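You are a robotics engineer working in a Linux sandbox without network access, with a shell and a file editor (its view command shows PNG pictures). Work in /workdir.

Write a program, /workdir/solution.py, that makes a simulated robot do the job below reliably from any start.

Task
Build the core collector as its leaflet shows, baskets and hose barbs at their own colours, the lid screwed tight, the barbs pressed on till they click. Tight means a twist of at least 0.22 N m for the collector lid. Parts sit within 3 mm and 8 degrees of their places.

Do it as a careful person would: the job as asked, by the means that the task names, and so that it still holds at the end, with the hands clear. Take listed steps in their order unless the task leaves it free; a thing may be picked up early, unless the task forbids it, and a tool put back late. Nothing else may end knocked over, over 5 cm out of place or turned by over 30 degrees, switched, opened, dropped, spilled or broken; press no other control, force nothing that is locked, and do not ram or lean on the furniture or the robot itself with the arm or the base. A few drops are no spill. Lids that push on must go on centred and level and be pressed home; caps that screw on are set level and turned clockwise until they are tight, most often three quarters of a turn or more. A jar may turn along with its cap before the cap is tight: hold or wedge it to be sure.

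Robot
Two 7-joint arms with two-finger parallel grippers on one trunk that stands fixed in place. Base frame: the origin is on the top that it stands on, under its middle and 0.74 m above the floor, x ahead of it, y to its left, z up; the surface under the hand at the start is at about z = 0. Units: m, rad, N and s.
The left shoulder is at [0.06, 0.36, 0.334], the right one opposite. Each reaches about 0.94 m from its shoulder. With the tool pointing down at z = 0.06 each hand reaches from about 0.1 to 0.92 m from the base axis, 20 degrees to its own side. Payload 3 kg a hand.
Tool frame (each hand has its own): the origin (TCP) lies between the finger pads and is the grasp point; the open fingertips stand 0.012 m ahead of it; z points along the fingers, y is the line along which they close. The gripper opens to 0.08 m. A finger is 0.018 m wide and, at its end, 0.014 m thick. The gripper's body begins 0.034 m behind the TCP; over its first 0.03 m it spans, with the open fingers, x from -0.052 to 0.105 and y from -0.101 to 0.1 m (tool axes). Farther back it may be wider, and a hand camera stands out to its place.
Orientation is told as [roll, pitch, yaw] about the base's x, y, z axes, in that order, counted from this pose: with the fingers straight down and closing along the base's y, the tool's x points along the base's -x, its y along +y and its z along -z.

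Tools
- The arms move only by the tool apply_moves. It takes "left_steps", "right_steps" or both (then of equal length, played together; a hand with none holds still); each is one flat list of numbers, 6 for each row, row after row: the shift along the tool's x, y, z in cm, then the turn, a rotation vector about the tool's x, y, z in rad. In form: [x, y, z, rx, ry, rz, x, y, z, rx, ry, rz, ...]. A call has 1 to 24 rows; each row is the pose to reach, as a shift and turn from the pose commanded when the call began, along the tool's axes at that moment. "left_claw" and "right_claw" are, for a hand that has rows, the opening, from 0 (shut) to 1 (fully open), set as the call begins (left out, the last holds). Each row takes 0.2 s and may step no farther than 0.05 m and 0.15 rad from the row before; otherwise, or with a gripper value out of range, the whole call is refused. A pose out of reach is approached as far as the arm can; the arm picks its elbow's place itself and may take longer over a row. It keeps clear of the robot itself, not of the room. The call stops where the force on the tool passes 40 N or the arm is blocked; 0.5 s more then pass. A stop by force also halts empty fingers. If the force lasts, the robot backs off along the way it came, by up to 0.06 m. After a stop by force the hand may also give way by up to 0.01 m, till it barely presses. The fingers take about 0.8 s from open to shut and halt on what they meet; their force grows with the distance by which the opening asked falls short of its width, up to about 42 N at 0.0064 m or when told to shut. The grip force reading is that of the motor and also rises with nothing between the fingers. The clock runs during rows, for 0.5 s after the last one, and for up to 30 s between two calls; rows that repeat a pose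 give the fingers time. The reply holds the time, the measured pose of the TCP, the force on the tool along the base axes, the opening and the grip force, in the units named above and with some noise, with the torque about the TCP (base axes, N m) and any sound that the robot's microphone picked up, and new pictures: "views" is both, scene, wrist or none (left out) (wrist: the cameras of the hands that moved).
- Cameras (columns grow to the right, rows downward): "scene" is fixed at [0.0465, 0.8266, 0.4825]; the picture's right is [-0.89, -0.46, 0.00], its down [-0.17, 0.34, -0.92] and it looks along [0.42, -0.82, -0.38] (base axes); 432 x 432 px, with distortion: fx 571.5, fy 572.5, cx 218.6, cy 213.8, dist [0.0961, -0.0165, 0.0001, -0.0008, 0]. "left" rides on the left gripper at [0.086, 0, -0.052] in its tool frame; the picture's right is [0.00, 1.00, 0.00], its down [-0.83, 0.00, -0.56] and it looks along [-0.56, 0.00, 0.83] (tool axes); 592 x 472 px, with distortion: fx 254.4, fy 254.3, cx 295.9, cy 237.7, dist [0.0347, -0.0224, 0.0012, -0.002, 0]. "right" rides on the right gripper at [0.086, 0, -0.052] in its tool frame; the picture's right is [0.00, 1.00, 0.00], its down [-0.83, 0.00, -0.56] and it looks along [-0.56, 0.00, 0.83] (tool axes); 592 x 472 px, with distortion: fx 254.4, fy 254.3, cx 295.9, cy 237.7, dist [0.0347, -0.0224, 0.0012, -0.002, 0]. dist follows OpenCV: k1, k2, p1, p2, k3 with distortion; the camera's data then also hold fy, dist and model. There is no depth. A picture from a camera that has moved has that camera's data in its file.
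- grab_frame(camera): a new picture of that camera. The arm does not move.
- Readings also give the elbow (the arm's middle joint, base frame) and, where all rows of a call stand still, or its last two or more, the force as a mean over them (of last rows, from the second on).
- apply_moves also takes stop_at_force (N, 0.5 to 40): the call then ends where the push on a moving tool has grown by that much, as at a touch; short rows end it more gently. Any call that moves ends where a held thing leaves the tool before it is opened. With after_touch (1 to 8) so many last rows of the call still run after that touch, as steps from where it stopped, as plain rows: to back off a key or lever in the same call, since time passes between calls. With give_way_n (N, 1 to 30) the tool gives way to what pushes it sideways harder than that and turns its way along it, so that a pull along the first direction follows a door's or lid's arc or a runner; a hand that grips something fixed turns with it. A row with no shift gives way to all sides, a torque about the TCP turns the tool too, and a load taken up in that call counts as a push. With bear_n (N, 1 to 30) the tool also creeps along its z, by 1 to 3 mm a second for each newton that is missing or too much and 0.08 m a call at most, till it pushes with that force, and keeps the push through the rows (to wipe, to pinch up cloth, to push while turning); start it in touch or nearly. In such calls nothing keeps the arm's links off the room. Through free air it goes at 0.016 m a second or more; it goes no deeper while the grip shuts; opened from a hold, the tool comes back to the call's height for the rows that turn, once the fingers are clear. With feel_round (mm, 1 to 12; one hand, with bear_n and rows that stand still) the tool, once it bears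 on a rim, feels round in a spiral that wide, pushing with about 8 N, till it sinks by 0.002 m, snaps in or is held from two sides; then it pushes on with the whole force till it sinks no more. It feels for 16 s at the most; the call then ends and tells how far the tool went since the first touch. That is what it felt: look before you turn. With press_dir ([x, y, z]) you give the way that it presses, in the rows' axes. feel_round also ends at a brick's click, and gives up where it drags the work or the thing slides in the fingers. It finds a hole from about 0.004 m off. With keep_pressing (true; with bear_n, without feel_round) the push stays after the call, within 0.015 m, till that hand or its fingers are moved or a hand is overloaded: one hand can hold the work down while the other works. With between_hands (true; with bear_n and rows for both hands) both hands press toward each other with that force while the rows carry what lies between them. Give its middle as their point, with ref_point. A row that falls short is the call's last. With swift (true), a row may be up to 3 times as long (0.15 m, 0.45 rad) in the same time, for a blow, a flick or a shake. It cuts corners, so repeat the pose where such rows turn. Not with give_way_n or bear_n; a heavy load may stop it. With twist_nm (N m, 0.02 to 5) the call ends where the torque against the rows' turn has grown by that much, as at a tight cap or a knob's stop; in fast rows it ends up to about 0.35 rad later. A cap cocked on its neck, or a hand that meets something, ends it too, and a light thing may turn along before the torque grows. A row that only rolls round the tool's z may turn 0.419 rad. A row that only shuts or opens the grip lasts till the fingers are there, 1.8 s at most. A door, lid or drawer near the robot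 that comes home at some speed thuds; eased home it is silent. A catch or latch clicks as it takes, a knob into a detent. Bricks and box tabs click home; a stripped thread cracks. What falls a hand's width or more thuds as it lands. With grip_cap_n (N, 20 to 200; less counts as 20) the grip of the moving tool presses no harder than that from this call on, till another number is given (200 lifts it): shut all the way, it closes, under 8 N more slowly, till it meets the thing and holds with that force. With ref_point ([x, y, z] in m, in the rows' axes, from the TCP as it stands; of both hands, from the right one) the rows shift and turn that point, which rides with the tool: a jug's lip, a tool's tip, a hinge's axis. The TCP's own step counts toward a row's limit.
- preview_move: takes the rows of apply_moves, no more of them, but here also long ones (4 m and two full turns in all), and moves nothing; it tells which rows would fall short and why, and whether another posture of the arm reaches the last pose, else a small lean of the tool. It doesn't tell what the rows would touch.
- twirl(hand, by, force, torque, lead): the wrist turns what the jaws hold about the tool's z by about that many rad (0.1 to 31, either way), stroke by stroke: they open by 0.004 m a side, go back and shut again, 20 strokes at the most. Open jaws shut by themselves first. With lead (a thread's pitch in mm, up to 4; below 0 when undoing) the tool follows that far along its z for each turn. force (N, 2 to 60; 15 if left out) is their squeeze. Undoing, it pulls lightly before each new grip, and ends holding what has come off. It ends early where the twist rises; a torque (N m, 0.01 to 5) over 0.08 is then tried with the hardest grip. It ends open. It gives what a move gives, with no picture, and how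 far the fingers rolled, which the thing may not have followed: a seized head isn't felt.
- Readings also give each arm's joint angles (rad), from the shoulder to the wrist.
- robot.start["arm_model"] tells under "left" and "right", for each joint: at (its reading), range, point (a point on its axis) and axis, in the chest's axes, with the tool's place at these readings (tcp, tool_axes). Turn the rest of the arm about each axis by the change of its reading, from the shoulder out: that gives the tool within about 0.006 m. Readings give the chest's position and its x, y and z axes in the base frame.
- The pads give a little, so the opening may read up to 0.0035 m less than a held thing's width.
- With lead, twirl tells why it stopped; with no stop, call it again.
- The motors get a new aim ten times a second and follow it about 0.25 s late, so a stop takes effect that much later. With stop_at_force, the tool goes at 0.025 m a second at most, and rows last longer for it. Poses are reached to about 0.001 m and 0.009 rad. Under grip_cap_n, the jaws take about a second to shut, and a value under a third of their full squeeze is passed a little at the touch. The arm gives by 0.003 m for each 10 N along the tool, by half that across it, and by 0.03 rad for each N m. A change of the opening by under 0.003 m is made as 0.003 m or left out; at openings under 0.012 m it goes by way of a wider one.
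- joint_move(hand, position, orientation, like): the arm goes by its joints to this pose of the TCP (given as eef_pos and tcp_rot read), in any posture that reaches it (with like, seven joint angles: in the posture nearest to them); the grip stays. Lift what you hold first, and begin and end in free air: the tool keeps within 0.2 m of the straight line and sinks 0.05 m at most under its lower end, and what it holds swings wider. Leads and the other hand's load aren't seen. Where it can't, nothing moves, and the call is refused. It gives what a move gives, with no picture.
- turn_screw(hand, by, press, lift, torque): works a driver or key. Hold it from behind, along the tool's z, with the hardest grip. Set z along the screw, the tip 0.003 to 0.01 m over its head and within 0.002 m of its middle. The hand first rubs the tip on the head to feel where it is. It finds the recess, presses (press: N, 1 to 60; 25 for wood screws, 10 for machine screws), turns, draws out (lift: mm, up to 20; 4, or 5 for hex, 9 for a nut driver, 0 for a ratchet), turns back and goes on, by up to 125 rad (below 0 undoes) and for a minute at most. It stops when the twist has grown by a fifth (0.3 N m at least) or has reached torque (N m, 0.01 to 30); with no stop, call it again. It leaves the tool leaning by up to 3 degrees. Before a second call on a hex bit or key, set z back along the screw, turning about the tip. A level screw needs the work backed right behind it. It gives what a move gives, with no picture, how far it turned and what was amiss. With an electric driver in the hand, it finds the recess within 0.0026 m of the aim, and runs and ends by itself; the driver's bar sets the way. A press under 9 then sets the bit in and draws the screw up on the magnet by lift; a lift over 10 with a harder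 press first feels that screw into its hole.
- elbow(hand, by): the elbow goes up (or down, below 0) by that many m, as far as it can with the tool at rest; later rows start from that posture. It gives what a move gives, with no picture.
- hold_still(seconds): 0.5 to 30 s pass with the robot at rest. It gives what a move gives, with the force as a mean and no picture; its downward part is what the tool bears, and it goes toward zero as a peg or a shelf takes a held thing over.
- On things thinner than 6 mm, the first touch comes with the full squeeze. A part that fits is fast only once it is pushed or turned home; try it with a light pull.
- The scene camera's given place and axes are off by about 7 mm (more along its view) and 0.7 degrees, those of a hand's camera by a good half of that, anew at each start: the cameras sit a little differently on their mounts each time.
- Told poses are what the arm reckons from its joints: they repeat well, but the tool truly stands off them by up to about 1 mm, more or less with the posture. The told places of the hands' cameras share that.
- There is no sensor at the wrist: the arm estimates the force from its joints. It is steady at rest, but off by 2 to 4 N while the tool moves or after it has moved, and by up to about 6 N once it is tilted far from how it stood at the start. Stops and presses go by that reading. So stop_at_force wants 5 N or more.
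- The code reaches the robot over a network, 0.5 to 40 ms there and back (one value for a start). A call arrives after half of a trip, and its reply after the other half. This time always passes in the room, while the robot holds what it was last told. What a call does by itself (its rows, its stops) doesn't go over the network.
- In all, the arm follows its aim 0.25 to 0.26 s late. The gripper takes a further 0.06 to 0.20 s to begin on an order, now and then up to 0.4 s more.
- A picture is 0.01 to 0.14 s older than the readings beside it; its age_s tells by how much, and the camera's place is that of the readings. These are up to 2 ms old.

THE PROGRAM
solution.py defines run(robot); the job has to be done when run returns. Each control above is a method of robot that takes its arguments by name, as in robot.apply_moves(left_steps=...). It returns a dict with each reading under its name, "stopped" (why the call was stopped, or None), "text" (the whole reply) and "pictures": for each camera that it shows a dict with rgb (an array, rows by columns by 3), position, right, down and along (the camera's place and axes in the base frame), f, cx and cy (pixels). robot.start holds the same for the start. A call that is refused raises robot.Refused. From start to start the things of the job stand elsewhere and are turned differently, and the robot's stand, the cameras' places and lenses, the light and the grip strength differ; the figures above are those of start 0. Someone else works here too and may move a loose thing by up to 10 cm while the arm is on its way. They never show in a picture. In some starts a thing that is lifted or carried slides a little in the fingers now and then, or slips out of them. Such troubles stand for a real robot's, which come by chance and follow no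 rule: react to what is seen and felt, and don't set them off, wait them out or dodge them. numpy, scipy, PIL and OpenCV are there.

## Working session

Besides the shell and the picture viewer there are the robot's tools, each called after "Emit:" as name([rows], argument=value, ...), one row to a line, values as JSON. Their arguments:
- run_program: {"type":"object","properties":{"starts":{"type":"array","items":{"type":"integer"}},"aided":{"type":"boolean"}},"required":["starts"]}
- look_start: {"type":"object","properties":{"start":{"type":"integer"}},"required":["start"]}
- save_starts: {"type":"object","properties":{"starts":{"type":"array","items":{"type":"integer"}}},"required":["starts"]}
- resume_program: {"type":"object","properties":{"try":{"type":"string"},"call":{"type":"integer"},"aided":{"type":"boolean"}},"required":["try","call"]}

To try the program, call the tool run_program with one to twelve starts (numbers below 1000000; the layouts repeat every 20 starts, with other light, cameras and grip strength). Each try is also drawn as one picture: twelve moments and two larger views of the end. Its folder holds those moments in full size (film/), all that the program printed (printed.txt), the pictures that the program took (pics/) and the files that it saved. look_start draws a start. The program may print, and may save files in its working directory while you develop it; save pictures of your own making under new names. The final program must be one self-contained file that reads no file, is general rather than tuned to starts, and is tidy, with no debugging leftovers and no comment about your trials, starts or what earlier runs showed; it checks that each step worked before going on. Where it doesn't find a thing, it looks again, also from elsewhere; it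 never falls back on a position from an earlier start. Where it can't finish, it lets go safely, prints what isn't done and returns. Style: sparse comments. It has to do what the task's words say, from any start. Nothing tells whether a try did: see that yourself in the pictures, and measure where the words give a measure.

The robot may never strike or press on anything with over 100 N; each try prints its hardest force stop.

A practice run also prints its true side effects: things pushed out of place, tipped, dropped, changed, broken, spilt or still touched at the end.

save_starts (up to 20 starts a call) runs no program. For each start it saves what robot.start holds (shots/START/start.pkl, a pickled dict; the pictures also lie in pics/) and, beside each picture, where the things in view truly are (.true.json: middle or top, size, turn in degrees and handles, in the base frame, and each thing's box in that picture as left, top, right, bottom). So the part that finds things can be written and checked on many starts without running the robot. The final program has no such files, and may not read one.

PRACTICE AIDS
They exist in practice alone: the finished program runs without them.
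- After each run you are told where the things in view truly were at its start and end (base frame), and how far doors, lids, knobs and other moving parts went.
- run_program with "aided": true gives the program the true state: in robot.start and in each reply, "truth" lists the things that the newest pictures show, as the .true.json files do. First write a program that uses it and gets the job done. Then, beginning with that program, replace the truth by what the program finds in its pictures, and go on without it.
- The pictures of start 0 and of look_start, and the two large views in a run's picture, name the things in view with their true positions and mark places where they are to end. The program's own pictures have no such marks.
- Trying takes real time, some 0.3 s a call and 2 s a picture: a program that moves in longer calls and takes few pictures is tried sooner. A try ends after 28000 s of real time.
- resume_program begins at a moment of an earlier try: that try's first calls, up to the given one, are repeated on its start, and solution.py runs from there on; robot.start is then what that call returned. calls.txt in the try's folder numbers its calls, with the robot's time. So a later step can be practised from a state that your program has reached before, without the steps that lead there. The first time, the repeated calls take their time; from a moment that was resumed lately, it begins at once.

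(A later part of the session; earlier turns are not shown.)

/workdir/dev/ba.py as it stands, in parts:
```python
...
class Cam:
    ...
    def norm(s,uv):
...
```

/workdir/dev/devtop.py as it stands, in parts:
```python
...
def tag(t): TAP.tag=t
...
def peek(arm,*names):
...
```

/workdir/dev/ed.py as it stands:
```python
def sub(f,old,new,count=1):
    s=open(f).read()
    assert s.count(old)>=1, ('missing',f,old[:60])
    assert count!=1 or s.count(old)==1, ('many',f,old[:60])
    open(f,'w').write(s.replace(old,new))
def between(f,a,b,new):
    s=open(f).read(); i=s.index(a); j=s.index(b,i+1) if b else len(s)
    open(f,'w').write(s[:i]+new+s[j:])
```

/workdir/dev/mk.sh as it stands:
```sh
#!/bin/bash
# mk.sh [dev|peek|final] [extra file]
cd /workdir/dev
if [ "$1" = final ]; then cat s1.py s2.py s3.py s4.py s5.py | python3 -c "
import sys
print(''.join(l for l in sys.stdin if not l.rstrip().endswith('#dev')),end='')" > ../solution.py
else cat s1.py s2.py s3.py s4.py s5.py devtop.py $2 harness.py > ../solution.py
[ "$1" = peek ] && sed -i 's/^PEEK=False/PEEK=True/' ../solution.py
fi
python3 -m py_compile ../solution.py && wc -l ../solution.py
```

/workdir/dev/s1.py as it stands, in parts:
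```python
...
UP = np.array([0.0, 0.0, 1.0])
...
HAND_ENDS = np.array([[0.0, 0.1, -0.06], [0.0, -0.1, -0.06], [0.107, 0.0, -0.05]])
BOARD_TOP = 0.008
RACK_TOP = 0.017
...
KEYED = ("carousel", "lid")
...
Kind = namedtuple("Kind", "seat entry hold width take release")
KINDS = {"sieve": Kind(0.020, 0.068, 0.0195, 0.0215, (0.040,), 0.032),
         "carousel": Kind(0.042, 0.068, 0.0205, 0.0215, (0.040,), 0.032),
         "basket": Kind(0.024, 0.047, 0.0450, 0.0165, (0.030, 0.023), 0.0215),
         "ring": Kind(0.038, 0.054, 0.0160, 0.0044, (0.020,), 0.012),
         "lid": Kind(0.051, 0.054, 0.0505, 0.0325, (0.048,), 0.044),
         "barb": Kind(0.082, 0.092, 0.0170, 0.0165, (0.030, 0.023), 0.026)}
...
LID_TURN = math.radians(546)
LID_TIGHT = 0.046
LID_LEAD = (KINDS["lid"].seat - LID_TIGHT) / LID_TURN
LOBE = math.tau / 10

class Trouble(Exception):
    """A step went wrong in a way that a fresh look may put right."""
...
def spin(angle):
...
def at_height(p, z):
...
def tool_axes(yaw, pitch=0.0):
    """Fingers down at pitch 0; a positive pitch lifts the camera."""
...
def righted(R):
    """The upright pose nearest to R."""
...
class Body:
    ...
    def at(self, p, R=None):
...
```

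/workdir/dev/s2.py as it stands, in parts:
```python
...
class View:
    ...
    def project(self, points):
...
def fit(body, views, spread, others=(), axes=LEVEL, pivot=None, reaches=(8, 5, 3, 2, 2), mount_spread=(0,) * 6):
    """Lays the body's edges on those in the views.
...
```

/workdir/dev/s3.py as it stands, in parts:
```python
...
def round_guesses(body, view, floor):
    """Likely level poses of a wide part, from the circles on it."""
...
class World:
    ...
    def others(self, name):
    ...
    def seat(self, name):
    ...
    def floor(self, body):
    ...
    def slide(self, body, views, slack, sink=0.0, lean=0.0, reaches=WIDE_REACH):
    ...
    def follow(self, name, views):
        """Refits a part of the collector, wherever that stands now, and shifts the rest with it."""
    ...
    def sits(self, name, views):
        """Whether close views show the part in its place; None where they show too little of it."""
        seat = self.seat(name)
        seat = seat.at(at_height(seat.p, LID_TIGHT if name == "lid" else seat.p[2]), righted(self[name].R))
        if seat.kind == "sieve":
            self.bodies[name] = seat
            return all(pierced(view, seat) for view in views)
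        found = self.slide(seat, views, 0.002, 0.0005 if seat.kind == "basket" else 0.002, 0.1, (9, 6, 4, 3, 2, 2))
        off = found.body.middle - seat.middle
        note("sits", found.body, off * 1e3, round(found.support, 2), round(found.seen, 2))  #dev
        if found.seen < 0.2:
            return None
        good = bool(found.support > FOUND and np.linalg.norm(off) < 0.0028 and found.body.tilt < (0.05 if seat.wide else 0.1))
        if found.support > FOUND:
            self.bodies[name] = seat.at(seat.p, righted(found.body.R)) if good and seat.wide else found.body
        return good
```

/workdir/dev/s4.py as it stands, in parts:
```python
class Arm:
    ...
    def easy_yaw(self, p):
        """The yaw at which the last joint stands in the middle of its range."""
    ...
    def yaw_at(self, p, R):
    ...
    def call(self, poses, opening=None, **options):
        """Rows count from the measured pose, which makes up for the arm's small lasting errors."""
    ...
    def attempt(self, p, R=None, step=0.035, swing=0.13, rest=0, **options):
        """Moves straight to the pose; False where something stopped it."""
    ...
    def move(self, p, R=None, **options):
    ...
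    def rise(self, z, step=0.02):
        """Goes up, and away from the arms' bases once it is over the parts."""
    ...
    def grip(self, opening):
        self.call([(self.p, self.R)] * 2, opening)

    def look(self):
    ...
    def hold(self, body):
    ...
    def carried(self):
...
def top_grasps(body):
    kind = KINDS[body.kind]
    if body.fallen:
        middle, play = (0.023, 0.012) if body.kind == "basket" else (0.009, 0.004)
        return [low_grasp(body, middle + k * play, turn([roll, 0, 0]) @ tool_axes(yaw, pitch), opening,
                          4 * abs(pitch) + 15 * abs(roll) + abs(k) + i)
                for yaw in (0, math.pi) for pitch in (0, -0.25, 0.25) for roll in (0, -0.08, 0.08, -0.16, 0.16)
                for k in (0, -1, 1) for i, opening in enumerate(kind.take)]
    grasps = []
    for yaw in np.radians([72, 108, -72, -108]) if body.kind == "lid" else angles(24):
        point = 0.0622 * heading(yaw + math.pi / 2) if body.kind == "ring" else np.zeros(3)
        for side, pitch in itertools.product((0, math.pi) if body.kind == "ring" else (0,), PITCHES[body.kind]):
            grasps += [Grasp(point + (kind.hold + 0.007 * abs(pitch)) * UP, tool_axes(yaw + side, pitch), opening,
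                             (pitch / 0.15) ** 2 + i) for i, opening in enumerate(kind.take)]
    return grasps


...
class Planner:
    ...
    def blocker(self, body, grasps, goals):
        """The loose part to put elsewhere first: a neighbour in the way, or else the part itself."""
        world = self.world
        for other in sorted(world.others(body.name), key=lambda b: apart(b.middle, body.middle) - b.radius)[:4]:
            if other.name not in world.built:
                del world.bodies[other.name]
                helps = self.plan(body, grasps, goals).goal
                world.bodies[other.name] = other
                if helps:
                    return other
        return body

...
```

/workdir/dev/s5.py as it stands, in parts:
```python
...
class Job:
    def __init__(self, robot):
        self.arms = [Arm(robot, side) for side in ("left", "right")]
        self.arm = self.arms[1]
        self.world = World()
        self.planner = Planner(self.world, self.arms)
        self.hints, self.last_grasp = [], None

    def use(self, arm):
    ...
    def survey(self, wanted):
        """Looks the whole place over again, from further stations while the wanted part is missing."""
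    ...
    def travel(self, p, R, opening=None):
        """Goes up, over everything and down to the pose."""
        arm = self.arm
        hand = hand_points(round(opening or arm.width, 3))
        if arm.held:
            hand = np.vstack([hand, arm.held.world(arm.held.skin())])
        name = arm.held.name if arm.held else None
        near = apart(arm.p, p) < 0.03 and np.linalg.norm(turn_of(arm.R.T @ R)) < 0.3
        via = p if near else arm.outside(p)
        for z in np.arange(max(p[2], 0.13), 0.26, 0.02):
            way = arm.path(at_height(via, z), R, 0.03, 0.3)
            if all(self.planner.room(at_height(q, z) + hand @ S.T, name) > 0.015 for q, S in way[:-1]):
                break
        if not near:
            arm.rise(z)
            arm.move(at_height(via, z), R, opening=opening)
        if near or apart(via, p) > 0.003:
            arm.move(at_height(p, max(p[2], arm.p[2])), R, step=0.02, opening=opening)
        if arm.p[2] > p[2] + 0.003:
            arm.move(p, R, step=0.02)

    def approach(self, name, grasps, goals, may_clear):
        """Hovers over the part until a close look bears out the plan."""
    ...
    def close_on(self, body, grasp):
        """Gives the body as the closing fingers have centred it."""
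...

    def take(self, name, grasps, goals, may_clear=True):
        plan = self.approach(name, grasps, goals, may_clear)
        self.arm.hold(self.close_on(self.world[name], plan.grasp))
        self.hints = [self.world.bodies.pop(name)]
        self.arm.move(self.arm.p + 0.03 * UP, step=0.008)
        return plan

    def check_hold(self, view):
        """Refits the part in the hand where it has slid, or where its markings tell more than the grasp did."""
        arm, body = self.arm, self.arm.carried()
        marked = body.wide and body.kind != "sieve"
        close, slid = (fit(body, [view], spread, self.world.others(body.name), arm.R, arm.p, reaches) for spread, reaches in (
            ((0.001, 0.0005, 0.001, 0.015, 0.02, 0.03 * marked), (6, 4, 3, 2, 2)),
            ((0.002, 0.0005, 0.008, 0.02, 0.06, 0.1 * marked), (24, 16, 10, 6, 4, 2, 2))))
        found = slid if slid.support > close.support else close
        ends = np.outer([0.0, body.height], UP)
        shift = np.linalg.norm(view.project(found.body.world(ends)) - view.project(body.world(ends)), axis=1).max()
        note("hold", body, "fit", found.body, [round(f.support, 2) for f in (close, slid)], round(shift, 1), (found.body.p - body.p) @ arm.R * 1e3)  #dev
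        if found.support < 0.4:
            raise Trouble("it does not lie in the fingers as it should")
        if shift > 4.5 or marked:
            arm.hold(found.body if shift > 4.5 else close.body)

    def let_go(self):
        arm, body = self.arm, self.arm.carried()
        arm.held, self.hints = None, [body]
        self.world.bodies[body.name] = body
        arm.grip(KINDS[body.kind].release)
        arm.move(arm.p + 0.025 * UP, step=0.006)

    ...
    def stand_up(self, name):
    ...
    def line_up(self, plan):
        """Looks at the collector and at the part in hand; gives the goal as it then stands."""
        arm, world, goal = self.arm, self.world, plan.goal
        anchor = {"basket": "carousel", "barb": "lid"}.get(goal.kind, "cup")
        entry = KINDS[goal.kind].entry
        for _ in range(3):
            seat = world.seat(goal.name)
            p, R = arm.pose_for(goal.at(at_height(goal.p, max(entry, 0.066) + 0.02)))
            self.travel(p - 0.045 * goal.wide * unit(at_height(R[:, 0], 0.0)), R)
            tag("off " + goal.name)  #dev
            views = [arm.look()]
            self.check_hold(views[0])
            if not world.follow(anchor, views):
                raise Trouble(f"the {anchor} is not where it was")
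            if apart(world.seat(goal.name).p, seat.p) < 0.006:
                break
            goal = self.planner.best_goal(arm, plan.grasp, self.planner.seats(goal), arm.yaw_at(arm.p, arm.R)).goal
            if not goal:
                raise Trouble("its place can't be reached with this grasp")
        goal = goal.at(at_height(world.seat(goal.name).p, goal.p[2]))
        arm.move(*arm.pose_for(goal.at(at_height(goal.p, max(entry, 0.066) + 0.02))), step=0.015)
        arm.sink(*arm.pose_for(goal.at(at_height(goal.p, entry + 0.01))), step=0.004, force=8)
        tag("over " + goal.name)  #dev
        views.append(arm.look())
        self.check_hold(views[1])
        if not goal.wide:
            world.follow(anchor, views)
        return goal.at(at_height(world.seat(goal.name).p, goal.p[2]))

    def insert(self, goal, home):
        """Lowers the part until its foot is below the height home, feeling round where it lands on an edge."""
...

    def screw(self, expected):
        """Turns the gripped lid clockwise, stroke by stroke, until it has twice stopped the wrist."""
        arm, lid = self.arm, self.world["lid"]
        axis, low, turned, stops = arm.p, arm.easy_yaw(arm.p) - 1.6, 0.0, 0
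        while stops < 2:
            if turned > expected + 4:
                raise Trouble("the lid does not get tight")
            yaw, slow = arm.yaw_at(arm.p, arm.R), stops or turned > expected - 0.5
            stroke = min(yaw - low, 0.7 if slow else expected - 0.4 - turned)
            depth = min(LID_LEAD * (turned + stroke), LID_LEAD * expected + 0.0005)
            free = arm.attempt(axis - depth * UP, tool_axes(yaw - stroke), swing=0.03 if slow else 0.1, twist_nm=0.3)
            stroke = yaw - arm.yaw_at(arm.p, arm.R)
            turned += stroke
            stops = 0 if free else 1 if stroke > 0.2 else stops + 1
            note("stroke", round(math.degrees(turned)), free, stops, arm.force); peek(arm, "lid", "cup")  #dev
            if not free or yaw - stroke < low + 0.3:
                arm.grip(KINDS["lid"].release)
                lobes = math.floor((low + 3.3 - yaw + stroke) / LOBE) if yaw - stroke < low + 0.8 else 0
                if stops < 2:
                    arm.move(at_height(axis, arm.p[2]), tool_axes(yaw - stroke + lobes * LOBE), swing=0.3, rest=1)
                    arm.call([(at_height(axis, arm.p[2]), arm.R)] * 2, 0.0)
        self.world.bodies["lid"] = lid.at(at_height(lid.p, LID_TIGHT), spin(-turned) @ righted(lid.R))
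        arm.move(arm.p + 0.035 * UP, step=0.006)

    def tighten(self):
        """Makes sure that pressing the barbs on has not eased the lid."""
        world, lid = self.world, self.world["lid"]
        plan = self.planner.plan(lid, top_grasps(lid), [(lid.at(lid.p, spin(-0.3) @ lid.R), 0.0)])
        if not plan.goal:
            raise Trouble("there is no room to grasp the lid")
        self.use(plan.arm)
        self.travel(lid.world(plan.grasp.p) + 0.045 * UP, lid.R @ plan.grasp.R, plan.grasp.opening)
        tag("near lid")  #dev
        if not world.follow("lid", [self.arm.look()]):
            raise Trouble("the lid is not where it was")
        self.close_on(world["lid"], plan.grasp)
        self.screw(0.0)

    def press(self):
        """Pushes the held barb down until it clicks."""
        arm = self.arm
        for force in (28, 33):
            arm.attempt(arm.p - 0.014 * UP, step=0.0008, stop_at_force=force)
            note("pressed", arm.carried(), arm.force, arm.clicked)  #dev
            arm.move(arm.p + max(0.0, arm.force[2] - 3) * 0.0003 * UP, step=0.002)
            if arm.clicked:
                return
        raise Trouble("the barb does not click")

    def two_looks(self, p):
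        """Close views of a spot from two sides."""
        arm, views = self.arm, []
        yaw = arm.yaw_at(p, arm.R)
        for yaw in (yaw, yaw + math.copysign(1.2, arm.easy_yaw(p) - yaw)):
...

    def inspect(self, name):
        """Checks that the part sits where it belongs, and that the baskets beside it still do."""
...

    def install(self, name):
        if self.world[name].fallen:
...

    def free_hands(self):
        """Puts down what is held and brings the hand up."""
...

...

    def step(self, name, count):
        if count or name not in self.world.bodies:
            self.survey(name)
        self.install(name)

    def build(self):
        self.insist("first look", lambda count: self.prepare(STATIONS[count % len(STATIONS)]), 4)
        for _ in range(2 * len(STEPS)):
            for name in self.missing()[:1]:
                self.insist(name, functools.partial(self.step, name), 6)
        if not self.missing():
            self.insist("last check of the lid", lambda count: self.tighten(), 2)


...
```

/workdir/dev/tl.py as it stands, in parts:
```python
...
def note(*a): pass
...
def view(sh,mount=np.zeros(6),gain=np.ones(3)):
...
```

```bash
cd /workdir/dev; mkdir -p bak; cp s?.py bak/; python3 - <<'E'
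from ed import *
sub('s1.py','LOBE = math.tau / 10','FACET = math.tau / 8')
sub('s1.py','Kind(0.051, 0.054, 0.0505, 0.0325,','Kind(0.051, 0.054, 0.0505, 0.0318,')
sub('s4.py','np.radians([72, 108, -72, -108]) if','FACET * np.array([1.5, 2.5, -1.5, -2.5]) if')
sub('s4.py','''        self.call([(self.p, self.R)] * 2, opening)
''','''        for _ in range(3):
            self.call([(self.p, self.R)] * 2, opening)
            if not self.stopped:
                return
        raise Trouble("the fingers are held up")
''')
sub('s3.py','''        found = self.slide(seat, views, 0.002, 0.0005 if seat.kind == "basket" else 0.002, 0.1, (9, 6, 4, 3, 2, 2))
''','''        turns = [seat.R] + [round_guesses(seat, view, seat.p[2])[0].R for view in views if seat.kind in KEYED]
        sink = 0.0005 if seat.kind == "basket" else 0.002
        found = max((self.slide(seat.at(seat.p, R), views, 0.002, sink, 0.1, (9, 6, 4, 3, 2, 2)) for R in turns),
                    key=lambda f: f.support)
''')
sub('s5.py','self.hints, self.last_grasp = [], None','self.hints, self.last_grasp, self.lodged, self.clicked = [], None, False, set()')
between('s5.py','    def take(','    def let_go(','''    def take(self, name, grasps, goals, may_clear=True):
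        plan = self.approach(name, grasps, goals, may_clear)
        arm, body = self.arm, self.close_on(self.world[name], plan.grasp)
        p = arm.p
        arm.hold(body)
        self.hints = [self.world.bodies.pop(name)]
        if not arm.attempt(p + 0.03 * UP, step=0.005, stop_at_force=12):
            arm.move(p, step=0.003)
            self.let_go()
            raise Trouble("it is held fast")
        return plan

    def check_hold(self, view):
        """Refits the part in the hand where it has slid, or where its markings tell more than the grasp did."""
        arm, body = self.arm, self.arm.carried()
        marked = body.kind in ("carousel", "ring")
        close, slid = (fit(body, [view], spread, self.world.others(body.name), arm.R, arm.p, reaches) for spread, reaches in (
            ((0.001, 0.0005, 0.001, 0.015, 0.02, 0.03 * marked), (6, 4, 3, 2, 2)),
            ((0.002, 0.0005, 0.008, 0.02, 0.06, 0.1 * marked), (24, 16, 10, 6, 4, 2, 2))))
        found = slid if slid.support > close.support + 0.05 else close
        marks = [[*tube.at, z] for tube in body.tubes if tube.edges for z in (tube.foot, tube.top)]
        shift = np.linalg.norm(view.project(found.body.world(marks)) - view.project(body.world(marks)), axis=1).max()
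        note("hold", body, "fit", found.body, [round(f.support, 2) for f in (close, slid)], round(shift, 1), (found.body.p - body.p) @ arm.R * 1e3)  #dev
        if found.support < 0.4:
            raise Trouble("it does not lie in the fingers as it should")
        if shift > 4.5 or marked:
            arm.hold(found.body)

''')
between('s5.py','    def screw(','    def two_looks(','''    def screw(self, brisk):
        """Turns the gripped lid clockwise, the first brisk radians fast, until it has twice stopped the wrist."""
        arm, lid = self.arm, self.world["lid"]
        axis, low, turned, stops = arm.p, arm.easy_yaw(arm.p) - 1.6, 0.0, 0
        while stops < 2:
            if turned > LID_TURN + 4:
                raise Trouble("the lid does not get tight")
            yaw, slow = arm.yaw_at(arm.p, arm.R), stops or turned > brisk - 0.1
            stroke = min(yaw - low, 0.7 if slow else brisk - turned)
            z = max(axis[2] - LID_LEAD * (turned + stroke), LID_TIGHT + KINDS["lid"].hold - 0.001)
            free = arm.attempt(at_height(axis, z), tool_axes(yaw - stroke), swing=0.03 if slow else 0.1, twist_nm=0.3)
            stroke = yaw - arm.yaw_at(arm.p, arm.R)
            turned += stroke
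            stops = 0 if free else 1 if stroke > 0.2 else stops + 1
            self.world.bodies["lid"] = lid.at(at_height(lid.p, LID_TIGHT), spin(-turned) @ righted(lid.R))
            note("stroke", round(math.degrees(turned)), free, stops, arm.force, arm.width); peek(arm, "lid", "cup")  #dev
            if not free or yaw - stroke < low + 0.3:
                arm.grip(KINDS["lid"].release)
                facets = math.floor((low + 3.3 - yaw + stroke) / FACET) if yaw - stroke < low + 0.8 else 0
                if stops < 2:
                    arm.move(at_height(axis, arm.p[2]), tool_axes(yaw - stroke + facets * FACET), swing=0.3, rest=1)
                    arm.grip(0.0)
        arm.move(arm.p + 0.035 * UP, step=0.006)

    def tighten(self):
        """Takes hold of the lid where it sits and turns it as far as it goes."""
        world = self.world
        self.find_again("lid")
        lid = world["lid"]
        plan = self.planner.plan(lid, top_grasps(lid), [(lid.at(lid.p, spin(-0.3) @ lid.R), 0.0)])
        if not plan.goal:
            raise Trouble("there is no room to grasp the lid")
        self.use(plan.arm)
        self.travel(lid.world(plan.grasp.p) + 0.045 * UP, lid.R @ plan.grasp.R, plan.grasp.opening)
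        tag("near lid")  #dev
        if not world.follow("lid", [self.arm.look()]):
            raise Trouble("the lid is not where it was")
        self.close_on(world["lid"], plan.grasp)
        self.screw(0.0)

    def find_again(self, name):
        if not self.world.follow(name, self.two_looks(at_height(self.world[name].p, 0.15))):
            raise Trouble(f"the {name} is not where it was")

    def press(self, name):
        """Pushes on the barb's tip with the shut fingers, a little harder each time, until it clicks."""
        arm, barb = self.arm, self.world.seat(name)
        p = barb.world(barb.height * UP) - FINGERTIP * arm.R[:, 2]
        self.travel(p + 0.012 * UP, arm.R)
        arm.grip(0.0)
        arm.sink(p - 0.002 * UP, step=0.001, force=6)
        note("touch", (arm.p - p) * 1e3, arm.force)  #dev
        while not arm.clicked and arm.force[2] < 31 and arm.p[2] > p[2] - 0.004:
            arm.attempt(arm.p - 0.001 * UP)
            note("pressed", (arm.p - p) * 1e3, arm.force, arm.clicked)  #dev
        arm.move(arm.p + 0.025 * UP, step=0.004)
        arm.grip(KINDS["barb"].take[0])

''')
between('s5.py','    def install(','    def free_hands(','''    def finish(self, name):
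        if name.endswith("barb") and not self.arm.clicked:
            self.press(name)
            if not self.arm.clicked:
                raise Trouble("it does not click")
        self.inspect(name)

    def install(self, name):
        if self.world[name].fallen:
            self.stand_up(name)
        goal = self.line_up(self.take(name, top_grasps, self.planner.seats))
        self.arm.clicked, self.lodged = False, True
        self.insert(goal, {"ring": 0.06, "lid": 0.0535, "barb": 0.089}.get(goal.kind, goal.p[2] + 0.003))
        if goal.kind == "lid":
            self.world.bodies["lid"], self.arm.held = self.arm.carried(), None
            self.screw(LID_TURN - 0.4)
        else:
            self.let_go()
        self.finish(name)

''')
sub('s5.py','''            if arm.held:
                arm.rise(0.14, 0.006)
''','''            if arm.held:
                self.lodged = False
                arm.rise(0.14, 0.006)
''')
between('s5.py','    def step(','    def build(','''    def step(self, name, count):
        """A part that got into the collector before the trouble is first tried as it is."""
        lodged, self.lodged = self.lodged and count, False
        if lodged:
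            self.world.bodies.setdefault(name, self.world.seat(name))
            if name == "lid":
                self.tighten()
            return self.finish(name)
        if count or name not in self.world.bodies:
            self.survey(name)
        self.install(name)

''')
sub('s5.py',', self.lodged, self.clicked = [], None, False, set()',', self.lodged = [], None, False')
sub('s1.py','BOARD_TOP = 0.008','FINGERTIP = 0.012\nBOARD_TOP = 0.008')
sub('s5.py','''        world = self.world
        self.find_again("lid")
        lid = world["lid"]
''','''        world, lid = self.world, self.world["lid"]
''')
between('s5.py','    def find_again(','    def press(','')
sub('s5.py','''        if not world.follow("lid", [self.arm.look()]):
            raise Trouble("the lid is not where it was")
''','''        if not world.follow("lid", [self.arm.look()]) or np.trace(world["lid"].R.T @ lid.R) < 2.9:
            raise Trouble("the lid is not where it was")
''')
E
./mk.sh peek; sed -n '/def tighten/,/def two_looks/p' s5.py
```

```text
1472 ../solution.py
    def tighten(self):
        """Takes hold of the lid where it sits and turns it as far as it goes."""
        world, lid = self.world, self.world["lid"]
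        plan = self.planner.plan(lid, top_grasps(lid), [(lid.at(lid.p, spin(-0.3) @ lid.R), 0.0)])
        if not plan.goal:
            raise Trouble("there is no room to grasp the lid")
        self.use(plan.arm)
        self.travel(lid.world(plan.grasp.p) + 0.045 * UP, lid.R @ plan.grasp.R, plan.grasp.opening)
        tag("near lid")  #dev
        if not world.follow("lid", [self.arm.look()]) or np.trace(world["lid"].R.T @ lid.R) < 2.9:
            raise Trouble("the lid is not where it was")
        self.close_on(world["lid"], plan.grasp)
        self.screw(0.0)

    def press(self, name):
        """Pushes on the barb's tip with the shut fingers, a little harder each time, until it clicks."""
        arm, barb = self.arm, self.world.seat(name)
        p = barb.world(barb.height * UP) - FINGERTIP * arm.R[:, 2]
        self.travel(p + 0.012 * UP, arm.R)
        arm.grip(0.0)
        arm.sink(p - 0.002 * UP, step=0.001, force=6)
        note("touch", (arm.p - p) * 1e3, arm.force)  #dev
        while not arm.clicked and arm.force[2] < 31 and arm.p[2] > p[2] - 0.004:
            arm.attempt(arm.p - 0.001 * UP)
            note("pressed", (arm.p - p) * 1e3, arm.force, arm.clicked)  #dev
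        arm.move(arm.p + 0.025 * UP, step=0.004)
        arm.grip(KINDS["barb"].take[0])

    def two_looks(self, p):
```

```bash
cd /workdir/dev; python3 - <<'E'
from ed import *
sub('s5.py','''        while not arm.clicked and arm.force[2] < 31 and arm.p[2] > p[2] - 0.004:
            arm.attempt(arm.p - 0.001 * UP)
''','''        for _ in range(14):
            if arm.clicked or arm.force[2] > 31 or arm.p[2] < p[2] - 0.004:
                break
            arm.attempt(arm.p - 0.001 * UP)
''')
sub('s5.py','''            self.let_go()
            raise Trouble("it is held fast")''','''            self.let_go()
            self.lodged = True
            raise Trouble("it is held fast")''')
E
./mk.sh peek
```

```text
1475 ../solution.py
```

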